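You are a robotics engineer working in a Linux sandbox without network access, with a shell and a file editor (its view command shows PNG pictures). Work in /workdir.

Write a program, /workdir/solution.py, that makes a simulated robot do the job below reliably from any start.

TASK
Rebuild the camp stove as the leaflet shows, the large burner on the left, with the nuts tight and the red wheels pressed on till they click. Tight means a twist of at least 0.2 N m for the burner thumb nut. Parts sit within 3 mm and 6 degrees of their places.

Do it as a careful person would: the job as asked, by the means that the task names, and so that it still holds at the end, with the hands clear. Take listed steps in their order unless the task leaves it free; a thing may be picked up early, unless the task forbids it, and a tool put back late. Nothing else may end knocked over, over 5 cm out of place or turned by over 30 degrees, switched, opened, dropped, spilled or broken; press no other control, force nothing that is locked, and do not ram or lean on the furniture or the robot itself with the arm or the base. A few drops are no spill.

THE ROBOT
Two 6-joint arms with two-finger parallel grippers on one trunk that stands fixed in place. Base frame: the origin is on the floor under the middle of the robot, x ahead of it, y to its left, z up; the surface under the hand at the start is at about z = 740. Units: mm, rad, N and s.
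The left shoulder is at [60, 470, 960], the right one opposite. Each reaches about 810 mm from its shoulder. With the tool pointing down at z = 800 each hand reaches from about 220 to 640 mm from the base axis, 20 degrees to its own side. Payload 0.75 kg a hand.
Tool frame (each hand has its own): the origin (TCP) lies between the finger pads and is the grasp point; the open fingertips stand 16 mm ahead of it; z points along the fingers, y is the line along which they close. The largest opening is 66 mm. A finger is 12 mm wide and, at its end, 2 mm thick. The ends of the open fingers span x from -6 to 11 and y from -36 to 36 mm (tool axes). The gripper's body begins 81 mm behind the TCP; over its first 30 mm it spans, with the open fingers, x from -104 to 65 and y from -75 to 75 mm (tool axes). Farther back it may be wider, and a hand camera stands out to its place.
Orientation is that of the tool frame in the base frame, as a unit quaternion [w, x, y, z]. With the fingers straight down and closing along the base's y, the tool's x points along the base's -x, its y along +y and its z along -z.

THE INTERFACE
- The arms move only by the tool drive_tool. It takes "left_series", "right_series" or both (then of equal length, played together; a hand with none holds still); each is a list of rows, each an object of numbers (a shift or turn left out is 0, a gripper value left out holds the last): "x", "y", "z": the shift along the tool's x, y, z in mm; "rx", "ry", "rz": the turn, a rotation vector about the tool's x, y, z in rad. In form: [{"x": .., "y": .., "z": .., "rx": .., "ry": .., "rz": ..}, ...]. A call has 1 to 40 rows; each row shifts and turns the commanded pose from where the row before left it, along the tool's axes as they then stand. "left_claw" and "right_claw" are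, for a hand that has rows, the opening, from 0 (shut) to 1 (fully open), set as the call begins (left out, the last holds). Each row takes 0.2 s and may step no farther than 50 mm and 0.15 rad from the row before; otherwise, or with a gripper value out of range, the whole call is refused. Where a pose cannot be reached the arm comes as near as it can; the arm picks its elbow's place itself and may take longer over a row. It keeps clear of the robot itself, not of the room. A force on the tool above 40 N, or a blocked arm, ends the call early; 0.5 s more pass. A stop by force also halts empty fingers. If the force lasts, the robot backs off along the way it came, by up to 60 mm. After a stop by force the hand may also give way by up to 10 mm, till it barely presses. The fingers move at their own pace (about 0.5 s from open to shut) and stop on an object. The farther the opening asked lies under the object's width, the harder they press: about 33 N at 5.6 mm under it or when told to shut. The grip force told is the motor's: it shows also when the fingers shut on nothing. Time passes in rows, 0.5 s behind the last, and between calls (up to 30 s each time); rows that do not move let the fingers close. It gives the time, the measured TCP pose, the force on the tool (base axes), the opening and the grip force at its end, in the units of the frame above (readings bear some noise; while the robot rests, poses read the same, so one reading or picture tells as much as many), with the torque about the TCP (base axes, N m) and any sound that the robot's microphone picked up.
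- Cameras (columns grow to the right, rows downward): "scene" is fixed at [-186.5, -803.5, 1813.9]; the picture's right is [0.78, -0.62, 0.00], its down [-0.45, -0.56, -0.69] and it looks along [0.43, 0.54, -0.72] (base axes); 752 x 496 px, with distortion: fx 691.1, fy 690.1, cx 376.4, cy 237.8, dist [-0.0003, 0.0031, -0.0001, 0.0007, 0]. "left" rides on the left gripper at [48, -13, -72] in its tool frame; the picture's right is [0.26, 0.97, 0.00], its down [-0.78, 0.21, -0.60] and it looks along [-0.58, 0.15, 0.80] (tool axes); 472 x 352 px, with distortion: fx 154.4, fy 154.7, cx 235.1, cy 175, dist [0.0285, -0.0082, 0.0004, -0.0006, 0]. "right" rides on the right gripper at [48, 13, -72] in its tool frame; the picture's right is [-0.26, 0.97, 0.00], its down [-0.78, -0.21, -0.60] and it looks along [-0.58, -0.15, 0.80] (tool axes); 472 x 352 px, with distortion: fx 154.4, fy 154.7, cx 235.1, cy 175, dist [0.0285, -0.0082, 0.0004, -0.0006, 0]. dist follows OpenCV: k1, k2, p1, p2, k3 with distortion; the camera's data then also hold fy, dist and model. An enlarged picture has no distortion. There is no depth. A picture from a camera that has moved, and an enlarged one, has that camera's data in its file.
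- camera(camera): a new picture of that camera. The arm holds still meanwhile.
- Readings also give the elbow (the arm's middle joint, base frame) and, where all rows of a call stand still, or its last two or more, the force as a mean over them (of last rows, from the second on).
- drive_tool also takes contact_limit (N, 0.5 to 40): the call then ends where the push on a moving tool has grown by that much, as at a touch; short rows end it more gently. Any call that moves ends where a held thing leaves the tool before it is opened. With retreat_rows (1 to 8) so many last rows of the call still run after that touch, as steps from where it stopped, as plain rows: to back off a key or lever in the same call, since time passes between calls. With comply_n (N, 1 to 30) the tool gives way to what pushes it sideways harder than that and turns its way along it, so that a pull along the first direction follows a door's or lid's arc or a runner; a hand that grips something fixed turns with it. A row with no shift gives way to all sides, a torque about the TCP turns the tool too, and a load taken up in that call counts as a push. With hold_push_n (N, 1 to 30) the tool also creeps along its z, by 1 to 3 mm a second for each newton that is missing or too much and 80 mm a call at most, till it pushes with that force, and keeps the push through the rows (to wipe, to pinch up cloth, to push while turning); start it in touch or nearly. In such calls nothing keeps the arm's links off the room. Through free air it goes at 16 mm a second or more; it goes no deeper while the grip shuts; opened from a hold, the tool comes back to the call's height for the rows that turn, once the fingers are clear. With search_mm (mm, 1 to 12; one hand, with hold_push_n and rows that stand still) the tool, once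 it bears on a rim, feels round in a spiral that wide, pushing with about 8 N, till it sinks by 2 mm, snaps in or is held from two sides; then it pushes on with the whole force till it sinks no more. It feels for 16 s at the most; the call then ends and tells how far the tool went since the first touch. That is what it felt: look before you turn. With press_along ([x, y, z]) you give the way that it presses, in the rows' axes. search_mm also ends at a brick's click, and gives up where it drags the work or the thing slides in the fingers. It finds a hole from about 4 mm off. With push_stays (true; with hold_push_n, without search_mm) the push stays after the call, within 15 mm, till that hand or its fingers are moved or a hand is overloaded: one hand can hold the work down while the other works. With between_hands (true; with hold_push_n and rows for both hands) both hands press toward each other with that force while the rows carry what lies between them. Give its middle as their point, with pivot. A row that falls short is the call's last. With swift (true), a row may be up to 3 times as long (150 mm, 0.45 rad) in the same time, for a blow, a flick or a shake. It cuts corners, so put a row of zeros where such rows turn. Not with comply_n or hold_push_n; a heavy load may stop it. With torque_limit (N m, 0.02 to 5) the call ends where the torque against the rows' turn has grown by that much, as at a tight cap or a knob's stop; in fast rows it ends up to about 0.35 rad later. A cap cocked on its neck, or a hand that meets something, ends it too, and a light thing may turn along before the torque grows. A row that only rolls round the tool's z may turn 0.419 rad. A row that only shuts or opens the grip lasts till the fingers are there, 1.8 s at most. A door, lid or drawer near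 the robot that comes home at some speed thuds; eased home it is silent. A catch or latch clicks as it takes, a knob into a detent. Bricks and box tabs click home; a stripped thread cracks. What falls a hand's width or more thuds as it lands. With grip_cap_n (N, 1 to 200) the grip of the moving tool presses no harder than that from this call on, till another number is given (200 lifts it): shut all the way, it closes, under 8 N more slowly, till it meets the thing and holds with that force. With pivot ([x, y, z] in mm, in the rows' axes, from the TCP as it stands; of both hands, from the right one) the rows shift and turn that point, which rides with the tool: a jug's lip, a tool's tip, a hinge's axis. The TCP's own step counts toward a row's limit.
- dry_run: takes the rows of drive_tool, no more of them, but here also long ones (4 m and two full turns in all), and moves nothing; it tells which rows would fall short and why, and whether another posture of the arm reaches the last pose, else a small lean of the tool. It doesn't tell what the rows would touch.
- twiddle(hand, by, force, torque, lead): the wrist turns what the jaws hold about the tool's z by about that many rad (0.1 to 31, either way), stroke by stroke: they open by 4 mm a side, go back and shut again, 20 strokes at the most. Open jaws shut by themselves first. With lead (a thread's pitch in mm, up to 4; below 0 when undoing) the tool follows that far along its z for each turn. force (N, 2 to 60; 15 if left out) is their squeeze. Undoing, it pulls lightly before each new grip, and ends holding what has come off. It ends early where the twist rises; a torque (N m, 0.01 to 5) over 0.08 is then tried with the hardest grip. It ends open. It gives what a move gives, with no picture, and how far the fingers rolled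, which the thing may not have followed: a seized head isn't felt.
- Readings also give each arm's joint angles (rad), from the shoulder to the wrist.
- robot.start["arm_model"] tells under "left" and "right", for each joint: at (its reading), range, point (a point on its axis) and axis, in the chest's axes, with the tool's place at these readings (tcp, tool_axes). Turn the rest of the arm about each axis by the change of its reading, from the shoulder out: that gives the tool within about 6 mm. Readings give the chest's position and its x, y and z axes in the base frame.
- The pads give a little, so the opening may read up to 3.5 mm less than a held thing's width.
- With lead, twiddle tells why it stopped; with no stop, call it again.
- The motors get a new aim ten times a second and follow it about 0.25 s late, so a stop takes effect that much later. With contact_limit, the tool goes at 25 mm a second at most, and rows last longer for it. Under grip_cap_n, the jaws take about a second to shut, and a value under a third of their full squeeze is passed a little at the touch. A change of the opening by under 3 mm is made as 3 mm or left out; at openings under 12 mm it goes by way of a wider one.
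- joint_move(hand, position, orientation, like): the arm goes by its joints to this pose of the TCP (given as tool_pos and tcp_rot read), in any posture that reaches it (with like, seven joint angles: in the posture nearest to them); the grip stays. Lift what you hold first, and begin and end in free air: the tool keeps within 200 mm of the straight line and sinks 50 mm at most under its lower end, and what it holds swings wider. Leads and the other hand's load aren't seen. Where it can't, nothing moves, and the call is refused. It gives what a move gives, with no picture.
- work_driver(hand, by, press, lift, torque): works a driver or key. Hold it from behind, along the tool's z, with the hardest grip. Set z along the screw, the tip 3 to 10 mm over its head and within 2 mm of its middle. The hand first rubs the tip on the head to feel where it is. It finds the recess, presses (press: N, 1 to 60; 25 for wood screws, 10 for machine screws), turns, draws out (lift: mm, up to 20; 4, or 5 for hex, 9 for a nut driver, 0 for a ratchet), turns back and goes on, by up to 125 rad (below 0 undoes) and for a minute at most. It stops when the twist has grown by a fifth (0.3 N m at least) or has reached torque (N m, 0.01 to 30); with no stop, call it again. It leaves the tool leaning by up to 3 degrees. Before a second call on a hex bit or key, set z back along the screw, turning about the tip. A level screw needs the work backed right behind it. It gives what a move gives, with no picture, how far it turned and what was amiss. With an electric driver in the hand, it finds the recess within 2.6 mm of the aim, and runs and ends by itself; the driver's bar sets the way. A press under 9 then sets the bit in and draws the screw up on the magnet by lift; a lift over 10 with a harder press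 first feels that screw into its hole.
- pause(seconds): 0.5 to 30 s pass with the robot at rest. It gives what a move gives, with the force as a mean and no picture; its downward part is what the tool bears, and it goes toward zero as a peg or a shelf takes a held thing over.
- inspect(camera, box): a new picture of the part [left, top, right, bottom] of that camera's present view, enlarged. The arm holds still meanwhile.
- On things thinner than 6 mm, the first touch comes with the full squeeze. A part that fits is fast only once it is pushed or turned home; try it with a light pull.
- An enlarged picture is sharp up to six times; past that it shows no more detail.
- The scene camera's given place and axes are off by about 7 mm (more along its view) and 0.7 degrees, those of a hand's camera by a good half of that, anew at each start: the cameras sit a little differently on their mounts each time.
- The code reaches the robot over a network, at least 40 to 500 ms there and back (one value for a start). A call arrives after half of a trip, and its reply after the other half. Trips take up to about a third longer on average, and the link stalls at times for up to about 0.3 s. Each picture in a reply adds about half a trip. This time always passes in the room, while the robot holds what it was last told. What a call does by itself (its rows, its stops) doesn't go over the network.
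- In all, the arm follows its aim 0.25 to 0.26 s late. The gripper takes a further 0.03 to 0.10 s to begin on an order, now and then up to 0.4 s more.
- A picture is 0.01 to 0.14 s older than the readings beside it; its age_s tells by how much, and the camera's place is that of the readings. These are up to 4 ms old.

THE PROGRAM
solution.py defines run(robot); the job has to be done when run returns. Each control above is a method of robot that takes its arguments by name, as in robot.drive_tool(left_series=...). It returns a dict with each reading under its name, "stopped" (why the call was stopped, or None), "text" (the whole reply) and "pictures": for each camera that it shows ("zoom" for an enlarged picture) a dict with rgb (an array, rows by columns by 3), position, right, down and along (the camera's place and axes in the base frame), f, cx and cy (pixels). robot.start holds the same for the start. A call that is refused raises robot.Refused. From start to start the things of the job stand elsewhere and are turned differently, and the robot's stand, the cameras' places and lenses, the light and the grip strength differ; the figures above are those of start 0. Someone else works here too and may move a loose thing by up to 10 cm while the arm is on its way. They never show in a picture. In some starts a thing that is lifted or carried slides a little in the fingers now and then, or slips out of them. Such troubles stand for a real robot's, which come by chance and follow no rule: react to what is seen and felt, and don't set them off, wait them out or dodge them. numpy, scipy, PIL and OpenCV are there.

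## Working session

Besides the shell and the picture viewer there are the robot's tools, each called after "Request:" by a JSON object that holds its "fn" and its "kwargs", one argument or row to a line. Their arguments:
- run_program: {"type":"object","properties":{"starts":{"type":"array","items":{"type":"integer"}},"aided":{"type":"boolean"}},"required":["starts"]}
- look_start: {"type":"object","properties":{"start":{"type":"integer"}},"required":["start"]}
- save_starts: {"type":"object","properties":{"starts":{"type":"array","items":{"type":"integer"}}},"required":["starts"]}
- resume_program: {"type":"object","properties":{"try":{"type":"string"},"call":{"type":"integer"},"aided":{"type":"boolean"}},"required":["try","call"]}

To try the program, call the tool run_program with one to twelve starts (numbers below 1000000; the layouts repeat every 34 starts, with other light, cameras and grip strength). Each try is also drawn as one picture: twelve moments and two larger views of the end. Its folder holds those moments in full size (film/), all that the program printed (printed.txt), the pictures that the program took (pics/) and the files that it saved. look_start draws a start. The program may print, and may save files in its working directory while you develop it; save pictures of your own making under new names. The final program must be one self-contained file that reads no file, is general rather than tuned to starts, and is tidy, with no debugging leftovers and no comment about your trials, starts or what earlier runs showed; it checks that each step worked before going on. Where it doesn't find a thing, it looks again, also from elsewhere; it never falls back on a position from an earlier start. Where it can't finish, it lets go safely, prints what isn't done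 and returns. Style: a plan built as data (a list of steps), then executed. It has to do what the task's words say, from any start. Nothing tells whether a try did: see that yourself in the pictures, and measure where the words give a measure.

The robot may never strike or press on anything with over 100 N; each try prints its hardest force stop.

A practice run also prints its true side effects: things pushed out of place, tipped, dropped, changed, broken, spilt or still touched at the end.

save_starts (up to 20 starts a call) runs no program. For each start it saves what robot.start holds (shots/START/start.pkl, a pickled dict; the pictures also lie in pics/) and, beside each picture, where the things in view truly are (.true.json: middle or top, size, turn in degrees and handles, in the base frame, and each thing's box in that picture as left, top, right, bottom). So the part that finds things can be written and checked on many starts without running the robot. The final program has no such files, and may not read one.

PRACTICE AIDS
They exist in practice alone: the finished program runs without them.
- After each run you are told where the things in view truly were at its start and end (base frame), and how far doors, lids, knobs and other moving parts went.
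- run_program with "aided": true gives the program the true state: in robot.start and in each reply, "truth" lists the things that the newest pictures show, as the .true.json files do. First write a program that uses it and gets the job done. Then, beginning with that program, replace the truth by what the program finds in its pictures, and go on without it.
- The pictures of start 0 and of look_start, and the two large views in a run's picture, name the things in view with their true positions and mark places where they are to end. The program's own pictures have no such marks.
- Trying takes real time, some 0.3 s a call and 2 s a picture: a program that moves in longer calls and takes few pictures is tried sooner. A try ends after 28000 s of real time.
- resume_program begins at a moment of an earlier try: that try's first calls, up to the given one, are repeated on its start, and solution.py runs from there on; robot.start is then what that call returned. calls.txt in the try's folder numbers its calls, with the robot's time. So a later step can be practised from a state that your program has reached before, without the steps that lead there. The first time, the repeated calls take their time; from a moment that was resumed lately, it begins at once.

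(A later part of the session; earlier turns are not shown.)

```bash
cd /workdir; cat src/a_geo.py src/b_view.py src/c_things.py
```

```text
import collections
import copy
import functools

import cv2
import numpy as np
from scipy.optimize import least_squares
from scipy.spatial.transform import Rotation

UP = np.array([0.0, 0.0, 1.0])


# ---------------------------------------------------------------- geometry

def turn(vector):
    """Rotation matrix of a rotation vector."""
    return cv2.Rodrigues(np.asarray(vector, float))[0]


def turn_vector(matrix):
    return Rotation.from_matrix(matrix).as_rotvec()


def unit(v):
    v = np.asarray(v, float)
    return v / (np.linalg.norm(v, axis=-1, keepdims=True) + 1e-12)


def length(v):
    return float(np.linalg.norm(v))


def wrap(angle, period=2 * np.pi):
    return (angle + period / 2) % period - period / 2


def frame(rotation=None, origin=(0, 0, 0)):
    """A 4 x 4 pose."""
    pose = np.eye(4)
    if rotation is not None:
        pose[:3, :3] = rotation
    pose[:3, 3] = origin
    return pose


def inverse(pose):
    return frame(pose[:3, :3].T, -pose[:3, :3].T @ pose[:3, 3])


def place(pose, points):
    return np.asarray(points, float) @ pose[:3, :3].T + pose[:3, 3]


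def shifted(pose, shift):
    return frame(pose[:3, :3], pose[:3, 3] + shift)


def nudged(pose, step):
    """The pose after a shift and a turn along its own axes."""
    return pose @ frame(turn(step[3:]), step[:3])


def step_between(a, b):
    """Shift and turn, along the axes of a, that lead from pose a to pose b."""
    d = inverse(a) @ b
    return np.r_[d[:3, 3], turn_vector(d[:3, :3])]


def shortest_turn(a, b):
    """The smallest rotation that takes direction a to direction b."""
    axis = np.cross(a, b)
    return turn(unit(axis) * np.arctan2(length(axis), a @ b))


def angle_between(a, b):
    return float(np.arctan2(length(np.cross(a, b)), a @ b))


def yaw_of(pose):
    return float(np.arctan2(pose[1, 0], pose[0, 0]))


def upright(origin, yaw=0.0):
    return frame(turn([0, 0, yaw]), origin)


# ---------------------------------------------------------------- pictures and outline fitting

class View:
    """A picture with its lens and the pose of its camera."""

    def __init__(self, picture):
        self.rgb = picture["rgb"]
        self.height, self.width = self.rgb.shape[:2]
        self.f = np.array([picture["f"], picture.get("fy", picture["f"])])
        self.middle = np.array([picture["cx"], picture["cy"]])
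        self.dist = np.asarray(picture.get("dist", np.zeros(5)), float)
        axes = np.array([picture["right"], picture["down"], picture["along"]]).T
        self.pose = frame(Rotation.from_matrix(axes).as_matrix(), picture["position"])
        self.told = self.pose
        self.free = np.ones((self.height, self.width), np.uint8)
        self.tones = cv2.GaussianBlur(np.sqrt(self.rgb.astype(np.float32) + 4), (0, 0), 0.7)
        grain = cv2.Sobel(self.tones, cv2.CV_32F, 1, 0, scale=0.125)
        self.grain = max(float(np.percentile(np.linalg.norm(grain, axis=2), 30)), 0.01)

    def pixels(self, points):
        """Pixels of points given in the camera's frame."""
        depth = np.maximum(points[..., 2], 1e-3)
        x, y = np.clip(points[..., 0] / depth, -2.2, 2.2), np.clip(points[..., 1] / depth, -2.2, 2.2)
        k1, k2, p1, p2, _ = self.dist
        r2 = np.minimum(x * x + y * y, 4.5)
        gain = 1 + k1 * r2 + k2 * r2 * r2
        u = x * gain + 2 * p1 * x * y + p2 * (r2 + 2 * x * x)
        v = y * gain + p1 * (r2 + 2 * y * y) + 2 * p2 * x * y
        return np.stack([u, v], -1) * self.f + self.middle

    def project(self, points):
        return self.pixels(place(inverse(self.pose), points))

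    def scale(self, point):
        """Pixels per millimetre at a point."""
        return self.f[0] / max(place(inverse(self.pose), point)[2], 30.0)

    def shows(self, uv, border=3):
        """Which pixels lie in the picture and are not covered."""
        u, v = np.rint(uv[..., 0]).astype(int), np.rint(uv[..., 1]).astype(int)
        inside = (u >= border) & (v >= border) & (u < self.width - border) & (v < self.height - border)
        return inside & (self.free[np.clip(v, 0, self.height - 1), np.clip(u, 0, self.width - 1)] > 0)

    def colours(self, points):
        """Colours of those points that the picture shows."""
        uv = self.project(points)
        u, v = np.rint(uv[self.shows(uv)]).astype(int).T
        return self.rgb[v, u].astype(float)

    def cover(self, points, margin=2):
        """Blank out what lies behind the convex body that these points span."""
        points = place(inverse(self.pose), points)
        points = points[points[:, 2] > 3]
        if len(points) > 2:
            hull = cv2.convexHull(np.rint(self.pixels(points)).astype(np.int32))
            cv2.fillConvexPoly(self.free, hull, 0)
            cv2.polylines(self.free, [hull], True, 0, max(1, int(2 * margin)))

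    def without(self, parts):
        """A copy of the view in which these parts are blanked out."""
        view = copy.copy(self)
        view.free = self.free.copy()
        for part in parts:
            view.cover(place(part.pose, part.kind.hull(1)))
        return view

    def edges(self, uv, normal, reach, keep=4):
        """Offsets and weights of the clearest edges along each normal."""
        steps = np.arange(-np.ceil(reach) - 1, np.ceil(reach) + 1.01, 0.5)
        along = normal[:, ::-1] * [-1, 1]
        lines = []
        for side in (-1.5, 0.0, 1.5):
            at = ((uv + side * along)[:, None] + steps[None, :, None] * normal[:, None]).astype(np.float32)
            lines.append(cv2.remap(self.tones, at[..., 0], at[..., 1], cv2.INTER_CUBIC,
                                   borderMode=cv2.BORDER_REPLICATE))
        mean = sum(lines) / 3
        slope = np.linalg.norm(mean[:, 2:] - mean[:, :-2], axis=2)
        sideways = np.linalg.norm(lines[2] - lines[0], axis=2)[:, 2:-2] / 3
        before, peak, after = slope[:, :-2], slope[:, 1:-1], slope[:, 2:]
        offset = steps[2:-2] + 0.25 * (before - after) / np.minimum(before - 2 * peak + after, -1e-6)
        clear = np.maximum(peak - 1.5 * sideways - 1.5 * self.grain, 0) * (peak > before) * (peak >= after)
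        clear = clear * self.shows(at[:, 2:-2] - 1.5 * along[:, None], 1)
        best = np.argsort(-clear, axis=1)[:, :keep]
        clear = np.take_along_axis(clear, best, 1)
        return np.take_along_axis(offset, best, 1), clear / (clear + 0.08 + 2 * self.grain)


def edge_field(tones, grain):
    """Edge strength (0 to 1) as the size of a complex number, with twice the normal's angle as its phase."""
    dx, dy = (cv2.Sobel(tones, cv2.CV_32F, *order, scale=0.125) for order in ((1, 0), (0, 1)))
    doubled = (dx * dx - dy * dy).sum(2) + 2j * (dx * dy).sum(2)
    size = np.abs(doubled) + 1e-9
    clear = np.maximum(np.sqrt(size) - 1.5 * grain, 0)
    return doubled / size * clear / (clear + 0.08 + 2 * grain)


def trace(view, outline, pose):
    """The part of an outline that a view shows: its points, pixels, normals and weights."""
    points, tangents, weights = outline
    local = inverse(view.pose) @ pose
    seen = place(local, points)
    uv = view.pixels(seen)
    along = unit(view.pixels(place(local, points + 0.05 * tangents)) - uv)
    keep = view.shows(uv) & (seen[:, 2] > 10)
    return points[keep], uv[keep], along[keep][:, ::-1] * [1, -1], weights[keep]


def outline_in(view, shape, pose):
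    return shape.outline(place(inverse(pose), view.pose[:3, 3]))


class Fit:
    """A fitted pose, the share of the outline that was found, how many points were sought, the covariance."""

    def __init__(self, pose, score=0.0, count=0, cov=None):
        self.pose, self.score, self.count, self.cov = pose, score, count, cov


def fit(sights, guess, spread, blur, anchor=None):
    """Fit one pose so that each (view, shape) pair's outline lies on the picture's edges.

    spread says how far (mm and rad, along the shape's axes) the pose may lie from the anchor;
    blur is the distance in mm over which edges attract at first.
    """
    pose, anchor = guess, guess if anchor is None else anchor
    prior = np.diag(1 / np.asarray(spread, float) ** 2)
    scales = [view.scale(guess[:3, 3]) for view, _ in sights]
    finest = max(0.7 / max(scales), 0.15)
    rounds = max(2, int(np.log(max(blur / finest, 1)) / 0.35) + 1)
    for k, reach in enumerate(np.r_[np.geomspace(max(blur, finest), finest, rounds), finest]):
        if k in (0, rounds - 1):
            outlines = [outline_in(view, shape, pose) for view, shape in sights]
        rows = []
        for (view, _), outline, scale in zip(sights, outlines, scales):
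            points, uv, normal, weights = trace(view, outline, pose)
            if len(points):
                sigma = max(0.7, reach * scale)
                offset, clear = view.edges(uv, normal, 2.5 * sigma + 1)
                moved = np.stack([view.project(place(pose @ probe, points)) for probe in PROBES], 2)
                jacobian = ((moved - uv[..., None]) * normal[..., None]).sum(1) / PROBE_SIZES
                rows.append((jacobian / sigma, offset / sigma, clear, weights))
        if sum(len(row[3]) for row in rows) < 12:
            return Fit(guess)
        jacobian, offset, clear, weights = (np.concatenate(column) for column in zip(*rows))
        astray, step = step_between(anchor, pose), np.zeros(6)
        for _ in range(4):
            miss = offset - (jacobian @ step)[:, None]
            pull = clear * np.exp(-0.5 * miss ** 2)
            share = 0.5 * weights[:, None] * pull / (pull.sum(1, keepdims=True) + 0.1)
            normal_matrix = (jacobian.T * share.sum(1)) @ jacobian + prior
            step = np.linalg.solve(normal_matrix, jacobian.T @ (share * offset).sum(1) - prior @ astray)
        pose = nudged(pose, step)
    found = (clear * np.exp(-0.25 * miss ** 2)).max(1)
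    return Fit(pose, float(found @ weights / weights.sum()), len(weights), np.linalg.inv(normal_matrix))


PROBE_SIZES = np.array([0.1, 0.1, 0.1, 0.001, 0.001, 0.001])
PROBES = [nudged(np.eye(4), step) for step in np.diag(PROBE_SIZES)]


def likeliest(view, shape, groups, slack, keep):
    """The few poses whose outlines best meet the picture's edges, give or take slack (mm).

    The poses come in groups that lie close enough together to share one outline.
    """
    field = edge_field(view.tones, view.grain)
    field = cv2.GaussianBlur(field.real, (0, 0), 1.0) + 1j * cv2.GaussianBlur(field.imag, (0, 0), 1.0)
    size = max(1.0, slack * view.scale(groups[0][len(groups[0]) // 2][:3, 3]))
    disc = cv2.getStructuringElement(cv2.MORPH_ELLIPSE, (2 * int(0.7 * size) + 1,) * 2)
    maps = np.array([cv2.GaussianBlur(cv2.dilate((field * np.exp(-1j * k * np.pi / 4)).real * view.free, disc),
                                      (0, 0), 0.4 * size) for k in range(8)])
    maps = maps - 0.7 * np.roll(maps, 4, axis=0)
    ranked = []
    for poses in groups:
        points, tangents, weights = outline_in(view, shape, poses[len(poses) // 2])
        every = slice(None, None, max(1, len(points) // 130))
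        local = (inverse(view.pose) @ np.array(poses)).transpose(0, 2, 1)
        uv, ahead = (view.pixels(p[every] @ local[:, :3, :3] + local[:, 3:, :3]) for p in (points, points + tangents))
        angle = np.arctan2(*(ahead - uv).transpose(2, 0, 1))
        u, v = np.clip(np.rint(uv), 0, [view.width - 1, view.height - 1]).astype(int).transpose(2, 0, 1)
        scores = (maps[np.rint(-angle * 8 / np.pi).astype(int) % 8, v, u] * view.shows(uv)) @ weights[every]
        ranked += [(scores[k] / weights[every].sum(), poses[k]) for k in np.argsort(-scores)[:4 * keep]]
    chosen = []
    for _, pose in sorted(ranked, key=lambda entry: -entry[0]):
        apart = [np.abs(place(pose, points[::9]) - place(other, points[::9])).max() for other in chosen]
        if len(chosen) < keep and min(apart, default=np.inf) > 1.8 * slack:
            chosen.append(pose)
    return chosen


def best_fit(fits):
    return max(fits, key=lambda found: found.score * found.count ** 0.3)


# ---------------------------------------------------------------- shapes

def circle(radius, height, count=24):
    a = np.linspace(0, 2 * np.pi, count, endpoint=False)
    return np.c_[radius * np.cos(a), radius * np.sin(a), height + 0 * a]


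class Lathe:
    """A turned body: its (radius, height) profile, with a weight for the edge at each corner."""

    GRID = 4

    def __init__(self, profile, at=(0, 0, 0), pitch=2.5):
        profile = np.array(profile, float)
        self.at, self.profile, self.pitch = np.array(at, float), profile, pitch
        self.radius, self.top = profile[:, 0].max(), profile[:, 1].max()
        self.solid = np.zeros((int(self.top * self.GRID) + 3, int(self.radius * self.GRID) + 3), np.uint8)
        cv2.fillPoly(self.solid, [np.rint(profile[:, :2] * self.GRID * 16).astype(np.int32)], 1, shift=4)
        self.solid = cv2.erode(self.solid, np.ones((3, 3), np.uint8))
        rings = []
        for radius, height, weight in profile:
            if weight > 0:
                ring = circle(radius, height, max(16, int(2 * np.pi * radius / pitch)))
                rings.append(np.c_[ring, unit(np.cross(UP, ring)), np.full(len(ring), weight)])
        self.rings = np.vstack(rings)

    def curves(self, eye):
        rows = [self.rings]
        eye = eye - self.at
        for (r0, z0, _), (r1, z1, _) in zip(self.profile[:-1], self.profile[1:]):
            if abs(r0 - r1) < 0.01 and z1 - z0 > 8 and length(eye[:2]) > 1.5 * r0:
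                z = np.linspace(z0 + 1, z1 - 1, int((z1 - z0) / self.pitch) + 1)
                for side in (-1, 1):
                    a = np.arctan2(eye[1], eye[0]) + side * np.arccos(r0 / length(eye[:2]))
                    rows.append(np.c_[r0 * np.cos(a) + 0 * z, r0 * np.sin(a) + 0 * z, z,
                                      0 * z, 0 * z, 1 + 0 * z, 1 + 0 * z])
        rows = np.vstack(rows)
        return rows[:, :3] + self.at, rows[:, 3:6], rows[:, 6]

    def hides(self, points, eye):
        """Which points this body hides from the eye."""
        start, way = points - self.at, unit(eye - points)
        rise = np.where(np.abs(way[:, 2]) < 1e-3, 1e-3, way[:, 2])
        ends = np.sort(np.c_[-start[:, 2], self.top - start[:, 2]] / rise[:, None], axis=1)
        nearest = -(start[:, :2] * way[:, :2]).sum(1) / np.maximum((way[:, :2] ** 2).sum(1), 1e-6)
        chord = self.radius / np.maximum(np.linalg.norm(way[:, :2], axis=1), 1e-3)
        first = np.maximum(np.maximum(ends[:, 0], nearest - chord), 0.3)
        last = np.minimum(ends[:, 1], nearest + chord)
        near = (last > first) & (np.linalg.norm(start[:, :2] + nearest[:, None] * way[:, :2], axis=1) < self.radius)
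        far = first[near, None] + (last - first)[near, None] * np.linspace(0, 1, 20) ** 1.5
        ray = start[near, None] + far[..., None] * way[near, None]
        row = np.clip(np.rint(ray[..., 2] * self.GRID), -1, self.solid.shape[0] - 1).astype(int)
        column = np.minimum(np.rint(np.hypot(ray[..., 0], ray[..., 1]) * self.GRID), self.solid.shape[1] - 1)
        near[near] = self.solid[row, column.astype(int)].any(1)
        return near


class Lines:
    """Straight edges, given as (from, to) pairs; they hide nothing."""

    def __init__(self, segments, weight=1.0, pitch=4.0):
        rows = []
        for a, b in np.array(segments, float):
            count = max(1, int(length(b - a) / pitch))
            along = (np.arange(count)[:, None] + 0.5) / count
            rows.append(np.c_[a + along * (b - a), np.tile(unit(b - a), (count, 1))])
        self.rows, self.weight = np.vstack(rows), weight

    def curves(self, eye):
        return self.rows[:, :3], self.rows[:, 3:], np.full(len(self.rows), self.weight)

    def hides(self, points, eye):
        return np.zeros(len(points), bool)


class Block(Lines):
    """A box between two corners, in the axes of a pose."""

    def __init__(self, pose, low, high, weight=1.0):
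        self.back, self.corners = inverse(pose), np.array([low, high], float)
        ends = [np.roll([[0, a, b], [1, a, b]], axis, 1) for axis in range(3) for a in (0, 1) for b in (0, 1)]
        super().__init__([place(pose, self.corners[end, range(3)]) for end in ends], weight, 3.0)

    def hides(self, points, eye):
        start = place(self.back, points)
        way = place(self.back, eye) - start + 1e-9
        crossings = np.sort(((self.corners + [[0.2], [-0.2]])[:, None] - start) / way, axis=0)
        return np.maximum(crossings[0].max(1), 0) < crossings[1].min(1)


class Shape:
    """Bodies whose edges are sought, and further bodies that only hide them."""

    def __init__(self, bodies, screens=()):
        self.bodies, self.screens = list(bodies), list(screens)

    def outline(self, eye):
        points, tangents, weights = (np.concatenate(c) for c in zip(*(b.curves(eye) for b in self.bodies)))
        seen = np.ones(len(points), bool)
        for body in self.bodies + self.screens:
            seen[seen] = ~body.hides(points[seen], eye)
        return points[seen], tangents[seen], weights[seen]


def rounded_box(x0, x1, y0, y1, corner, z):
    """Edges of a level rectangle with rounded corners."""
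    points = []
    for k, (x, y) in enumerate([(x1 - corner, y1 - corner), (x0 + corner, y1 - corner),
                                (x0 + corner, y0 + corner), (x1 - corner, y0 + corner)]):
        for a in (k + np.linspace(0, 1, 5 if corner else 1)) * np.pi / 2:
            points.append((x + corner * np.cos(a), y + corner * np.sin(a), z))
    return list(zip(points, points[1:] + points[:1]))


# ---------------------------------------------------------------- the things of the job
# The stove's frame lies on top of its body, midway between the posts; x leads to the small burner, y to the back.

TABLE, BOARD, STOVE_TOP = 740.0, 748.0, 787.5
BURNER_X = {"large": -80.0, "small": 80.0}
SPINDLE_Y = -90.0
POST_TOP, STUD_TOP, SPINDLE_TOP = 41.0, 57.5, 15.0

POST = [(0, 0, 0), (48.9, 0, .7), (48.9, 2.5, .5), (45.9, 5.4, 1), (8.8, 5.4, 1), (8.8, 37.4, .5), (6.5, 40.8, .3),
        (2.9, 40.8, .5), (2.9, 55.4, .5), (1.4, 57.4, .3), (0, 57.4, 0)]
SPINDLE = [(0, 0, 0), (8.9, 0, .5), (8.9, 3.8, 1), (2.85, 3.8, 1), (2.85, 12.4, .5), (1.35, 14.8, .5), (0, 14.8, 0)]
STOVE_BODIES = [Lines(rounded_box(-150.2, 150.2, -60.1, 68.2, 8, 0)),
                Lines(rounded_box(-27.8, 27.8, -101.35, -78.7, 0, 0), pitch=3),
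                Lines(rounded_box(-160, 160, -118, 77.8, 13.7, -3.2), 0.5),
                *(Lathe(POST, (x, 0, 0)) for x in BURNER_X.values()),
                *(Lathe(SPINDLE, (x, SPINDLE_Y, 0)) for x in BURNER_X.values())]


class Kind:
    """A kind of part. Its frame lies in the middle of its underside."""

    def __init__(self, name, colour, profile, face, circles, grip=None, grip_height=1.0, extras=()):
        self.name, self.colour, self.profile, self.extras = name, colour, profile, extras
        self.radius = max(corner[0] for corner in profile)
        self.height = max([corner[1] for corner in profile] + [high[2] for _, _, high in extras])
        self.face = face
        self.count = 1 if name.startswith(("large", "small")) and "ribbed" not in name else 2
        self.circles = [(radius, 1 / len(circles)) for radius in circles]
        self.grip, self.grip_height = grip or 2 * self.radius, grip_height
        self.shape = Shape(self.bodies(np.eye(4)))
        self.solids = [circle(radius, height) for radius, height, _ in profile if height > 0]
        self.solids += [place(upright((0, 0, 0), yaw), [(x, y, high[2]) for x in (low[0], high[0]) for y in (low[1], high[1])])
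                        for yaw, low, high in extras]

    def bodies(self, pose):
        return [Lathe(self.profile, pose[:3, 3], min(2.5, self.radius / 10)),
                *(Block(pose @ upright((0, 0, 0), yaw), low, high, 0.6) for yaw, low, high in self.extras)]

    def hull(self, margin=0.0):
        return np.vstack([circle(self.radius + margin, z) for z in (-margin, self.height + margin)])


def bored(radius, rim, bore, chamfer, height=8.0):
    """Profile of a disc with a chamfered bore, from the corners of its rim."""
    return [(bore + chamfer, 0, 0), *rim, (bore + chamfer, height, 1), (bore, height - chamfer, 1),
            (bore, chamfer, 1 if radius > 15 else 0), (bore + chamfer, 0, 0)]


def burner_kinds(size, dish, ring, plate):
    """The parts of one burner; face is a (radius, height) on which the part's colour shows."""
    dish_rim = [(dish - 14, 0, 0), (dish, 5.8, .5), (dish, 7, 1), (dish - 1, 7, 0), (dish - 14, 2.3, 0),
                (16.6, 2.3, .5), (16.6, 11.4, .5), (16.1, 12, .5)]
    ribbed_rim = [(ring - 1, 0, .2), (ring - 1, 6.5, .1), (0.9 * ring, 8, 1)]
    plain_rim = [(ring, 0, .5), (ring, 7.5, .5), (ring - 0.3, 8, 1)]
    plate_rim = [(plate, 0, 1), (plate, 7.5, 1), (plate - 0.5, 8, .3)]
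    return [Kind(f"{size} dish", "steel", bored(dish, dish_rim, 9.75, 1.2, 12), (dish - 12, 6), (dish, dish, 10), 33.2, 3.5),
            Kind(f"{size} ribbed ring", "brass", bored(ring, ribbed_rim, 9.75, 1.2), (ring / 2 + 4, 8), (ring - 1.5, 10)),
            Kind(f"{size} plain ring", "steel", bored(ring, plain_rim, 9.75, 1.2), (ring / 2 + 5, 8), (ring, ring, 10)),
            Kind(f"{size} plate", "black", bored(plate, plate_rim, 3.8, 1.4), (plate / 2 + 3, 8), (plate,))]


KINDS = {kind.name: kind for kind in [
    *burner_kinds("large", 46, 28, 29), *burner_kinds("small", 38, 21, 22),
    Kind("thumb nut", "steel", bored(12, [(12.4, 0.5, .3), (12.4, 11, .2), (11.8, 12, 1)], 3.25, 1.0, 12),
         (7.5, 12), (11.8, 11.8, 3.8), 25, 3.0),
    Kind("red wheel", "red", [(0, 0, 0), (15.8, 0, .6), (15.8, 15.5, 1), (8, 17, 0), (0, 17, 0)], (8, 16), (15.8,), 32, 5.0),
    Kind("pan support", "black", [(50, 0, 1), (56, 0, 1), (56, 6.5, 1), (50, 6.5, 1), (50, 0, 0)], (53, 6.5), (50, 56), 7.3, 54.0,
         [(k * np.pi / 2, low, high) for k in range(4)
          for low, high in (((50.9, -3.7, 0), (55.7, 3.7, 66)), ((22.3, -3.7, 55.3), (55.7, 3.7, 66)))])]}


def finger_shape(opening):
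    """The outer edges of both fingers, in the tool's frame."""
    edges = np.array([[(9.24, 0, 15.37), (-0.43, -0.12, 15.03)], [(-0.43, -0.12, 15.03), (-14.96, 3.9, -25)],
                      [(9.24, 1.82, 15.37), (16.3, 17.4, -20)]])
    return Shape([Lines((edges + [0, opening / 2, 0]) * [1, side, 1], pitch=2) for side in (-1, 1)])


def finger_hulls(opening):
    """Corners of a convex body round each finger, in the tool's frame."""
    corners = np.array([(-0.5, 0, 15.3), (9.3, 0, 15.5), (-0.5, 2, 15.3), (9.3, 2, 15.5), (21, 3, -22), (17, 18, -20),
                        (-13, 18, -20), (28, 5, -42), (26, 32, -42), (-24, 32, -45), (-27, 7, -60), (-27, 42, -78),
                        (26, 42, -78), (26, 7, -78)])
    return [(corners + [0, opening / 2, 0]) * [1, side, 1] for side in (-1, 1)]


STOVE_RIM = np.array(rounded_box(-160, 160, -118, 77.8, 13.7, 0))[:, 0]
STOVE_HULL = np.vstack([STOVE_RIM, STOVE_RIM + (TABLE - STOVE_TOP) * UP])
GAS_INLET = np.array([(x, y, -12) for x in (100, 135) for y in (70, 88)], float)
STOVE_PAINT = np.array([(x, y, 0) for x in (-60, -50, -40, 40, 50, 60) for y in (-105, -90, -75)], float)

# The leaflet's frame lies in the middle of its lower edge; it leans back along x.
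LEAFLET_CORNERS = np.array([(0, 212, 0), (0, -212, 0), (151, -212, 261.5), (151, 212, 261.5)], float)
LEAFLET_SHAPE = Shape([Lines(list(zip(LEAFLET_CORNERS, np.roll(LEAFLET_CORNERS, 1, 0))), pitch=8)])


def tint(colours, paint):
    """Redness, blueness and brightness of colours, measured against the stove's paint."""
    red, green, blue = np.moveaxis(np.log(colours / paint + 0.01), -1, 0)
    return red - green, blue - green, green


def looks(name, colours, paint):
    """How well (0 to 1) colours agree with a material."""
    red, blue, bright = tint(colours, paint)
    above = lambda value, limit, soft=0.04: np.clip(0.5 + (value - limit) / (2 * soft), 0, 1)
    grey = above(-red, -0.09) * above(blue, -0.05)
    return {"red": above(red, 0.30) * above(blue, -0.3), "brass": above(-blue, 0.28, 0.08) * above(-red, -0.4),
            "steel": grey * above(bright, -1.1, 0.15), "black": grey * above(-bright, 0.72, 0.15),
            "wood": above(red, 0.04, 0.02) * above(-blue, -0.02, 0.02) * above(blue, -0.4)}[name]
```

```bash
cd /workdir; cat src/d_chain.py src/e_arm.py src/f_find.py
```

```text
# ---------------------------------------------------------------- the arm's links

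def about_y(a):
    c, s = np.cos(a), np.sin(a)
    return np.array([[c, 0, s], [0, 1, 0], [-s, 0, c]])


def about_z(a):
    c, s = np.cos(a), np.sin(a)
    return np.array([[c, -s, 0], [s, c, 0], [0, 0, 1]])


def aim(heading, lean):
    """Tool orientation: closing axis level, fingers leaning from straight down toward the heading."""
    return about_z(heading) @ about_y(np.pi - lean)


class Chain:
    """Waist, shoulder, elbow, forearm roll, wrist pitch and wrist roll, with the errors of their readings."""

    UPPER, FORE, HAND, BEND = 305.94, 300.0, 200.0, 0.1974
    LOW = np.array([-2.2, -1.2, 0.40, -1.9, 0.30, -2.9])
    HIGH = np.array([2.2, 1.21, 2.85, 1.9, 2.12, 2.9])

    def __init__(self, shoulder, errors=np.zeros(18)):
        self.shoulder, self.errors = np.array(shoulder, float), errors
        self.base = nudged(frame(None, shoulder), errors[6:12])
        self.tip = nudged(np.eye(4), errors[12:])

    def tool(self, joints):
        q = joints + self.errors[:6]
        upper, fore = q[1] + self.BEND, q[1] + q[2]
        wrist = self.UPPER * about_y(upper)[:, 2] + self.FORE * about_y(fore)[:, 2]
        rotation = about_z(q[0]) @ about_y(fore) @ about_z(q[3]) @ about_y(q[4]) @ about_z(q[5])
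        return self.base @ frame(rotation, about_z(q[0]) @ wrist + self.HAND * rotation[:, 2]) @ self.tip

    def joints(self, pose):
        """Readings at which the tool has this pose; out of reach, the elbow comes out straighter than it can be."""
        pose = inverse(self.base) @ pose @ inverse(self.tip)
        x, y, z = pose[:3, 3] - self.HAND * pose[:3, 2]
        span = max(np.sqrt(x * x + y * y + z * z), 10.0)
        cosine = (span ** 2 - self.UPPER ** 2 - self.FORE ** 2) / (2 * self.UPPER * self.FORE)
        elbow = np.arccos(min(cosine, 1.0)) - max(cosine - 1, 0)
        upper = np.arctan2(np.hypot(x, y), z) - np.arctan2(self.FORE * np.sin(elbow),
                                                           self.UPPER + self.FORE * np.cos(elbow))
        waist = np.arctan2(y, x)
        rest = (about_z(waist) @ about_y(upper + elbow)).T @ pose[:3, :3]
        return np.array([waist, upper - self.BEND, elbow + self.BEND, np.arctan2(rest[1, 2], rest[0, 2]),
                         np.arccos(np.clip(rest[2, 2], -1, 1)), np.arctan2(rest[2, 1], -rest[2, 0])]) - self.errors[:6]

    def room(self, pose):
        """How far (rad) the nearest joint is from the end of its working range; below zero, out of reach."""
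        q = self.joints(pose)
        return min((q - self.LOW).min(), (self.HIGH - q).min())

    def jacobian(self, joints):
        """Shift (mm) and turn of the tool, in base axes, for each joint."""
        here = self.tool(joints)
        moved = [self.tool(joints + step) for step in 1e-5 * np.eye(6)]
        return np.array([np.r_[m[:3, 3] - here[:3, 3], turn_vector(m[:3, :3] @ here[:3, :3].T)] for m in moved]).T / 1e-5


# ---------------------------------------------------------------- moving and looking

class Trouble(Exception):
    """A step did not work out."""


def straight(start, end, pace, swing=0.12):
    """Poses along the straight way from start to end, at most pace (mm) and swing (rad) apart."""
    shift, spin = end[:3, 3] - start[:3, 3], turn_vector(end[:3, :3] @ start[:3, :3].T)
    count = int(np.ceil(max(length(shift) / pace, length(spin) / swing, 1)))
    return [frame(turn(spin * k / count) @ start[:3, :3], start[:3, 3] + shift * k / count)
            for k in range(1, count + 1)]


class Arm:
    """One arm with its hand and camera. Poses are true poses, as far as the calibration goes."""

    CAMERAS = {"left": frame(turn([-0.5439, -0.41837, 1.26417]), [48.3, -12.9, -72.1]),
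               "right": frame(turn([-0.44808, -0.58243, 1.75928]), [48.3, 12.9, -72.1])}
    ERROR_SPREAD = np.array([.03, .03, .03, .06, .06, .06, 20, 20, 6, .012, .012, .02, .7, .7, .7, .004, .004, .004])
    STIFFNESS = np.array([43, 265, 227, 10, 37, 10.4])
    LEAST_MOVE = 1e-3 * np.array([1, 2, 2.5, 2.5, 2.5, 2.5])
    RESOLUTION = np.repeat([0.1, np.radians(0.01)], 3)
    ROLL_FRICTION = 0.035
    FULL_OPENING = 66.0

    def __init__(self, robot, side, reading):
        self.robot, self.side = robot, side
        self.shoulder = np.add(robot.start["chest position"], robot.start["arm_model"][side]["point"][1])
        self.told = self.chain = Chain(self.shoulder)
        self.mount = self.CAMERAS[side]
        self.lens = View(robot.start["pictures"][side])
        self.sightings, self.paints, self.sounds = [], [], []
        self.load = self.grasp = None
        self.take(reading)
        self.learnt = np.zeros((2, 6))
        self.command = self.q + self.play(self.q).mean(0)
        self.travel = np.zeros(6)

    def take(self, reply):
        w, x, y, z = reply[f"{self.side}_tcp_rot"]
        self.q = self.told.joints(frame(Rotation.from_quat([x, y, z, w]).as_matrix(), reply[f"{self.side}_tool_pos"]))
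        self.opening, self.angles = reply[f"{self.side}_width"], reply[f"{self.side}_joint angles"]
        self.twist = -self.told.tool(self.q)[:3, 2] @ reply[f"{self.side}_torque"] - self.ROLL_FRICTION
        self.force = np.array(reply[f"{self.side}_wrist_force"])  #dev
        if reply.get("heard"):
            self.sounds.append(str(reply["heard"]))
            say('  HEARD', reply["heard"])  #dev

    @property
    def pose(self):
        return self.chain.tool(self.q)

    def heading_to(self, point):
        return float(np.arctan2(*(point - self.shoulder)[1::-1]))

    def drawn_in(self, pose, room=0.0):
        """The pose, moved toward the shoulder as far as is needed to bring it within reach."""
        way = unit((self.shoulder - pose[:3, 3]) * [1, 1, 0])
        for distance in range(0, 400, 10):
            if self.chain.room(shifted(pose, distance * way)) > room:
                return shifted(pose, distance * way)
        return None

    def play(self, q):
        """How far each joint's command has to lead its reading, when the joint turns up and when it turns down."""
        lever = (np.sin(q[1] + Chain.BEND) + np.sin(q[1] + q[2])) / 2
        return self.learnt + 1e-3 * np.array([[1.5, 8 - 20 * lever, 0, 2, 2, 3], [-1.5, -55 * lever, -9, -2, -5, -3]])

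    def rows_to(self, command):
        """Rows that lead to this command along a straight line in the joints, in the steps that the drive resolves."""
        for count in range(1, 200):
            poses = [self.told.tool(q) for q in np.linspace(self.command, command, count + 1)]
            steps = [step_between(a, b) for a, b in zip(poses, poses[1:])]
            if all(length(step[:3]) < 48 and length(step[3:]) < 0.145 for step in steps):
                break
        rows, reached = [], poses[0]
        for pose in poses[1:]:
            step = np.rint(step_between(reached, pose) / self.RESOLUTION) * self.RESOLUTION
            rows.append(dict(zip(("x", "y", "z", "rx", "ry", "rz"), step.tolist())))
            reached = nudged(reached, step)
        self.command = self.told.joints(reached)
        return rows

    def send(self, commands, opening=None, rest=2):
        """Drive through these joint commands, then rest for some rows."""
        rows = [row for command in commands for row in self.rows_to(command)] + [{"x": 0.0}] * rest
        claw = {} if opening is None else {f"{self.side}_claw": float(np.clip(opening / self.FULL_OPENING, 0, 1))}
        for first in range(0, len(rows), 40):
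            try:
                reply = self.robot.drive_tool(**{f"{self.side}_series": rows[first:first + 40]}, **claw)
                self.take(reply)
            except self.robot.Refused as refusal:
                reply = {"stopped": refusal}
            if reply["stopped"]:
                self.command = self.q.copy()
                raise Trouble(f"the {self.side} arm stopped: {reply['stopped']}")
        _KEEP.setdefault('moves', []).append((self.side, _N[0], self.command.copy(), self.q.copy(), self.travel.copy(), self.learnt.copy(), self.load and self.load.kind.name, rest))  #dev

    def commands(self, poses):
        """Joint commands that take the tool through these poses, with the joints' play taken up first."""
        out, before, lead = [], self.q, self.command - self.q
        for pose in poses:
            q = self.chain.joints(pose)
            change, play = q - before, self.play(q)
            if q[2] < 0.3 or q[1] > 1.225 or np.abs(change).max() > 1.5:
                raise Trouble(f"out of the {self.side} arm's reach")
            moving = np.abs(change) > self.LEAST_MOVE / len(poses)
            lead = np.where(moving, np.where(change > 0, play[0], play[1]), lead)
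            self.travel = np.where(moving, np.where(self.travel * change > 0, self.travel, 0) + change, self.travel)
            if not out:
                out.append(before + lead)
            out.append(q + lead)
            before = q
        return [np.minimum(command, [3, 1.22, 3.1, 3, 2.19, 3.04]) for command in out]

    def follow(self, poses, free=True, rest=2, opening=None):
        """Move through the poses; in free air, learn from where the joints come to rest."""
        self.travel = np.zeros(6)
        self.send(self.commands(poses), opening, rest)
        _KEEP.setdefault('free', {})[_N[0]] = free  #dev
        if free and rest:
            miss = self.command - self.q - self.play(self.q)
            went = np.array([self.travel > 0.004, self.travel < -0.004])
            self.learnt += np.clip((miss * went).sum(0), -0.012, 0.012) * np.where(went, 0.3, 0.15)

    def jump(self, pose):
        """Go to a pose in open air by the joints; afterwards the command is exactly known."""
        command = self.chain.joints(pose)
        told = self.told.tool(command)
        x, y, z, w = Rotation.from_matrix(told[:3, :3]).as_quat().tolist()
        try:
            reply = self.robot.joint_move(hand=self.side, position=told[:3, 3].tolist(), orientation=[w, x, y, z],
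                                          like=list(self.angles))
        except self.robot.Refused:
            say('  JUMP REFUSED')  #dev
            return self.go(pose)
        self.take(reply)
        self.command = self.q.copy() if reply["stopped"] else command

    def go(self, *poses, pace=40.0, **options):
        """Move straight to each pose in turn."""
        way = [self.pose]
        for pose in poses:
            way += straight(way[-1], pose, pace)
        self.follow(way[1:], **options)

    def rise(self, height, **options):
        goal = self.drawn_in(shifted(self.pose, height * UP), -0.05)
        self.go(self.pose if goal is None else goal, pace=20, **options)

    def miss(self, goal, point):
        """How far a point on the tool is from where it would be with the tool at the goal."""
        return place(self.pose, point) - place(goal, point)

    def settle(self, goal, point, high, low, sideways=0.8):
        """Come down toward the goal from high to low (mm) in stages, until a point on the tool is right above it."""
        for height in np.linspace(high, low, 4):
            self.go(shifted(goal, height * UP), pace=10)
            _KEEP.setdefault('settle', []).append((_N[0], self.miss(shifted(goal, height * UP), point)))  #dev
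            if length(self.miss(goal, point)[:2]) < sideways:
                break

    def sink(self, goal, point, most):
        """Come down the last bit to the goal; if friction holds the tool up by less than most (mm), aim lower."""
        aimed = goal
        for _ in range(3):
            self.go(aimed, pace=5, free=False)
            high = self.miss(goal, point)[2]
            say('  down', self.miss(goal, point), self.force)  #dev
            if not 1.3 < high < most:
                break
            aimed = shifted(aimed, -0.8 * high * UP)

    def bear_down(self, force):
        """Push straight down on what the tool touches by so many more newtons."""
        self.send([self.command - 1e-3 * force * self.chain.jacobian(self.q)[2] / self.STIFFNESS])

    def grip(self, opening):
        self.send([], opening, rest=3)

    def look(self, points=None, box=None):
        """A picture from the hand's camera; an enlarged one of the box or round the points, if given."""
        box = box if points is None else self.box_round(points)
        if box is None:
            picture = self.robot.camera(camera=self.side)["pictures"][self.side]
        else:
            picture = self.robot.inspect(camera=self.side, box=box)["pictures"]["zoom"]
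        view = View(picture)
        view.q, view.opening = self.told.joints(view.told @ inverse(self.CAMERAS[self.side])), self.opening
        view.call = _N[0]  #dev
        return self.mask(view)

    def mask(self, view):
        """Set the view's pose by the present calibration and blank out the fingers."""
        view.tool = self.chain.tool(view.q)
        view.pose, view.paint = view.tool @ self.mount, np.median(self.paints or [(200, 200, 200)], 0)
        view.free[:] = 1
        for hull in finger_hulls(view.opening):
            view.cover(place(view.tool, hull), 1.5 * view.f[0] / 154)
        return view

    def box_round(self, points):
        lens = self.lens
        lens.pose = self.pose @ self.mount
        uv = np.clip(lens.project(points), 0, [lens.width - 1, lens.height - 1])
        size = max(np.ptp(uv[:, 0]), np.ptp(uv[:, 1]) * lens.width / lens.height, 78) / lens.width
        if size > 0.7:
            return None
        half = size * np.array([lens.width, lens.height]) / 2
        middle = np.clip((uv.min(0) + uv.max(0)) / 2, half, [lens.width - 1, lens.height - 1] - half)
        return np.rint(np.r_[middle - half, middle + half]).astype(int).tolist()

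    def find_fingers(self, views):
        """Find how the camera sits on the hand from views of the fingers at different openings."""
        sights = []
        for view in views:
            bare = copy.copy(view)
            bare.pose, bare.free = self.CAMERAS[self.side], np.ones_like(view.free)
            sights.append((bare, finger_shape(view.opening)))
        found = best_fit([fit(sights, frame(None, [x, y, 0]), [4, 4, 4, .005, .005, .005], 3, np.eye(4))
                          for x in (-6, 0, 6) for y in (-4, 0, 4)])
        say('fingers', self.side, found.score, found.pose[:3, 3])  #dev
        if found.score > 0.5:
            self.mount = inverse(found.pose) @ self.CAMERAS[self.side]
        return found.score > 0.5

    def add_sighting(self, view, found, stove):
        """Note where the camera truly was, going by a fit of the stove."""
        local = inverse(view.pose) @ found.pose
        rotation, lever = local[:3, :3], np.cross(np.eye(3), local[:3, 3])
        carry = np.block([[rotation, lever @ rotation], [np.zeros((3, 3)), rotation]])
        cov = 6 * carry @ found.cov @ carry.T + np.diag([.5, .5, .5, .002, .002, .002]) ** 2
        self.sightings.append((view.q, stove @ inverse(local), np.linalg.cholesky(np.linalg.inv(cov)).T))

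    def calibrate(self):
        """Fit the errors of the readings to the sightings. Gives each sighting's misfit."""
        def misfits(errors):
            chain = Chain(self.shoulder, errors * self.ERROR_SPREAD)
            return np.array([weight @ step_between(seen, chain.tool(q) @ self.mount)
                             for q, seen, weight in self.sightings])

        def softened(errors):
            miss = misfits(errors)
            return np.r_[(miss / (1 + (miss ** 2).sum(1, keepdims=True) / 25) ** 0.25).ravel(), errors]

        errors = least_squares(softened, self.chain.errors / self.ERROR_SPREAD, method="lm", xtol=1e-4).x
        self.chain = Chain(self.shoulder, errors * self.ERROR_SPREAD)
        return np.linalg.norm(misfits(errors), axis=1)


# ---------------------------------------------------------------- finding parts

class Part:
    """A part that has been seen somewhere."""

    def __init__(self, kind, pose, score=1.0):
        self.kind, self.pose, self.score = kind, pose, score

    @property
    def middle(self):
        return place(self.pose, [0, 0, self.kind.height / 2])

    def overlaps(self, other):
        return length((self.middle - other.middle)[:2]) < 0.8 * (self.kind.radius + other.kind.radius)


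class Grid:
    """A grid on a level plane, onto which pictures are laid."""

    def __init__(self, low, high, height, pitch):
        self.low, self.pitch = np.array(low, float), pitch
        x, y = np.mgrid[low[0]:high[0]:pitch, low[1]:high[1]:pitch]
        self.points = np.stack([x, y, height + 0 * x], -1)

    def lay(self, view, image):
        """The picture as seen from above, and where it is valid."""
        uv = view.project(self.points).astype(np.float32)
        down = unit(view.pose[:3, 3] - self.points)[..., 2]
        soft = 0.4 * self.pitch * view.scale(self.points[view.shows(uv)].mean(0)) if view.shows(uv).any() else 1
        flat = cv2.remap(cv2.GaussianBlur(image, (0, 0), soft), uv[..., 0], uv[..., 1], cv2.INTER_LINEAR)
        return flat, view.shows(uv) & (down > 0.45)

    def cells(self, points):
        index = np.rint((np.asarray(points)[..., :2] - self.low) / self.pitch).astype(int)
        return tuple(np.moveaxis(np.clip(index, 0, np.subtract(self.points.shape[:2], 1)), -1, 0))


def ring_kernel(radius, width):
    """Weights that answer to edges running round a circle, as in edge_field."""
    half = int(radius + 2.5 * width) + 1
    rows, columns = np.mgrid[-half:half + 1, -half:half + 1]
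    ring = np.exp(-0.5 * ((np.hypot(rows, columns) - radius) / width) ** 2)
    return (ring / ring.sum() * np.exp(2j * np.arctan2(rows, columns))).astype(np.complex64)


def round_spots(view, kinds, grid, count):
    """For each kind, the places where the view shows circles of its size and a face of its colour."""
    tones, valid = grid.lay(view, view.tones)
    if valid.sum() < 300:
        return []
    rows, columns = (slice(index.min(), index.max() + 1) for index in np.nonzero(valid))
    tones, valid, points = tones[rows, columns], valid[rows, columns], grid.points[rows, columns]
    field = edge_field(tones, 0.7 * view.grain) * cv2.erode(valid.astype(np.uint8), np.ones((3, 3)))
    spots = []
    for kind in kinds:
        answer = 0
        for radius, weight in kind.circles:
            kernel = ring_kernel(radius / grid.pitch, (0.5 + 0.03 * radius) / grid.pitch + 0.3)
            answer = answer + weight * sum(cv2.filter2D(part(field).astype(np.float32), -1, part(kernel),
                                                        borderType=cv2.BORDER_CONSTANT) for part in (np.real, np.imag))
        colour = (looks(kind.colour, np.maximum(tones ** 2 - 4, 0), view.paint) * valid).astype(np.float32)
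        answer = answer * (0.15 + cv2.filter2D(colour, -1, np.abs(ring_kernel(kind.face[0] / grid.pitch, 1.0))))
        peaks = (answer == cv2.dilate(answer, np.ones((9, 9)))) & (answer > 0.04)
        order = np.argsort(-answer[peaks])[:count]
        for score, point in zip(answer[peaks][order], points[peaks][order]):
            ray = (point - view.pose[:3, 3]) / (point[2] - view.pose[2, 3])
            top = point + ray * (kind.face[1] - 8)
            spots.append(Part(kind, upright(top - kind.face[1] * UP), score))
    return spots


def share_shown(view, part):
    return view.shows(view.project(place(part.pose, part.kind.hull()))).mean()


def rated(views, kind, found):
    """The part that a fit stands for. Its score tells how well outline and colour agree with the pictures."""
    faces = [(view, view.colours(place(found.pose, circle(*kind.face)))) for view in views]
    colour = [looks(kind.colour, face, view.paint).mean() for view, face in faces if len(face)]
    return Part(kind, found.pose, found.score * min(1.0, 0.2 + 1.2 * np.mean(colour)) if colour else 0.0)


def examine(views, guess, spread, enough=0.55):
    """Fit a part near a guess, lying flat or tipped."""
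    kind = guess.kind
    merit = lambda view: (share_shown(view, guess) ** 3 * view.scale(guess.middle)
                          * unit(view.pose[:3, 3] - guess.middle)[2])
    views = [view for view in sorted(views, key=merit, reverse=True)[:3] if share_shown(view, guess) > 0.5]
    if not views:
        return Part(kind, guess.pose, 0.0)
    sights = [(view, kind.shape) for view in views]
    blur = min(1 + 0.06 * kind.radius, 3.0)
    spreads = [spread, spread, 5, .2, .2, .2]
    middle = frame(None, [0, 0, kind.height / 2])
    yaws = np.arange(8) * np.pi / 16 if kind.extras else [0.0]
    found = best_fit([fit(sights, guess.pose @ upright((0, 0, 0), yaw), spreads, blur) for yaw in yaws])
    if found.score < enough:
        start = frame(about_z(yaw_of(found.pose)), guess.pose[:3, 3]) @ middle
        tipped = [start @ frame(turn(axis)) @ inverse(middle) for axis in circle(min(0.5, 7 / kind.radius), 0, 5)]
        found = best_fit([found] + [fit(sights, pose, spreads, blur) for pose in tipped])
    return rated(views, kind, found)


def find_parts(views, wanted, grid, others=()):
    """Find up to the wanted number of parts of each kind, away from the other parts."""
    spots = sorted((spot for view in views for spot in round_spots(view, list(wanted), grid, 4)),
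                   key=lambda spot: -spot.score)
    tried, found = [], []
    for spot in spots:
        same = [other for other in tried if other.kind is spot.kind]
        sure = [part for part in found if part.score > 0.5]
        if (len(same) < wanted[spot.kind] + 4 and all(length(spot.middle - other.middle) > 9 for other in same)
                and sum(part.kind is spot.kind for part in sure) < wanted[spot.kind]
                and not any(spot.overlaps(part) for part in others)
                and not any(spot.overlaps(part) and part.kind is spot.kind for part in sure)):
            tried.append(spot)
            found.append(examine(views, spot, 5))
    chosen = []
    for part in sorted(found, key=lambda part: -part.score * part.kind.radius ** 0.15):
        if (part.score > 0.25 and sum(other.kind is part.kind for other in chosen) < wanted[part.kind]
                and not any(part.overlaps(other) for other in [*chosen, *others])):
            chosen.append(part)
    return chosen
```

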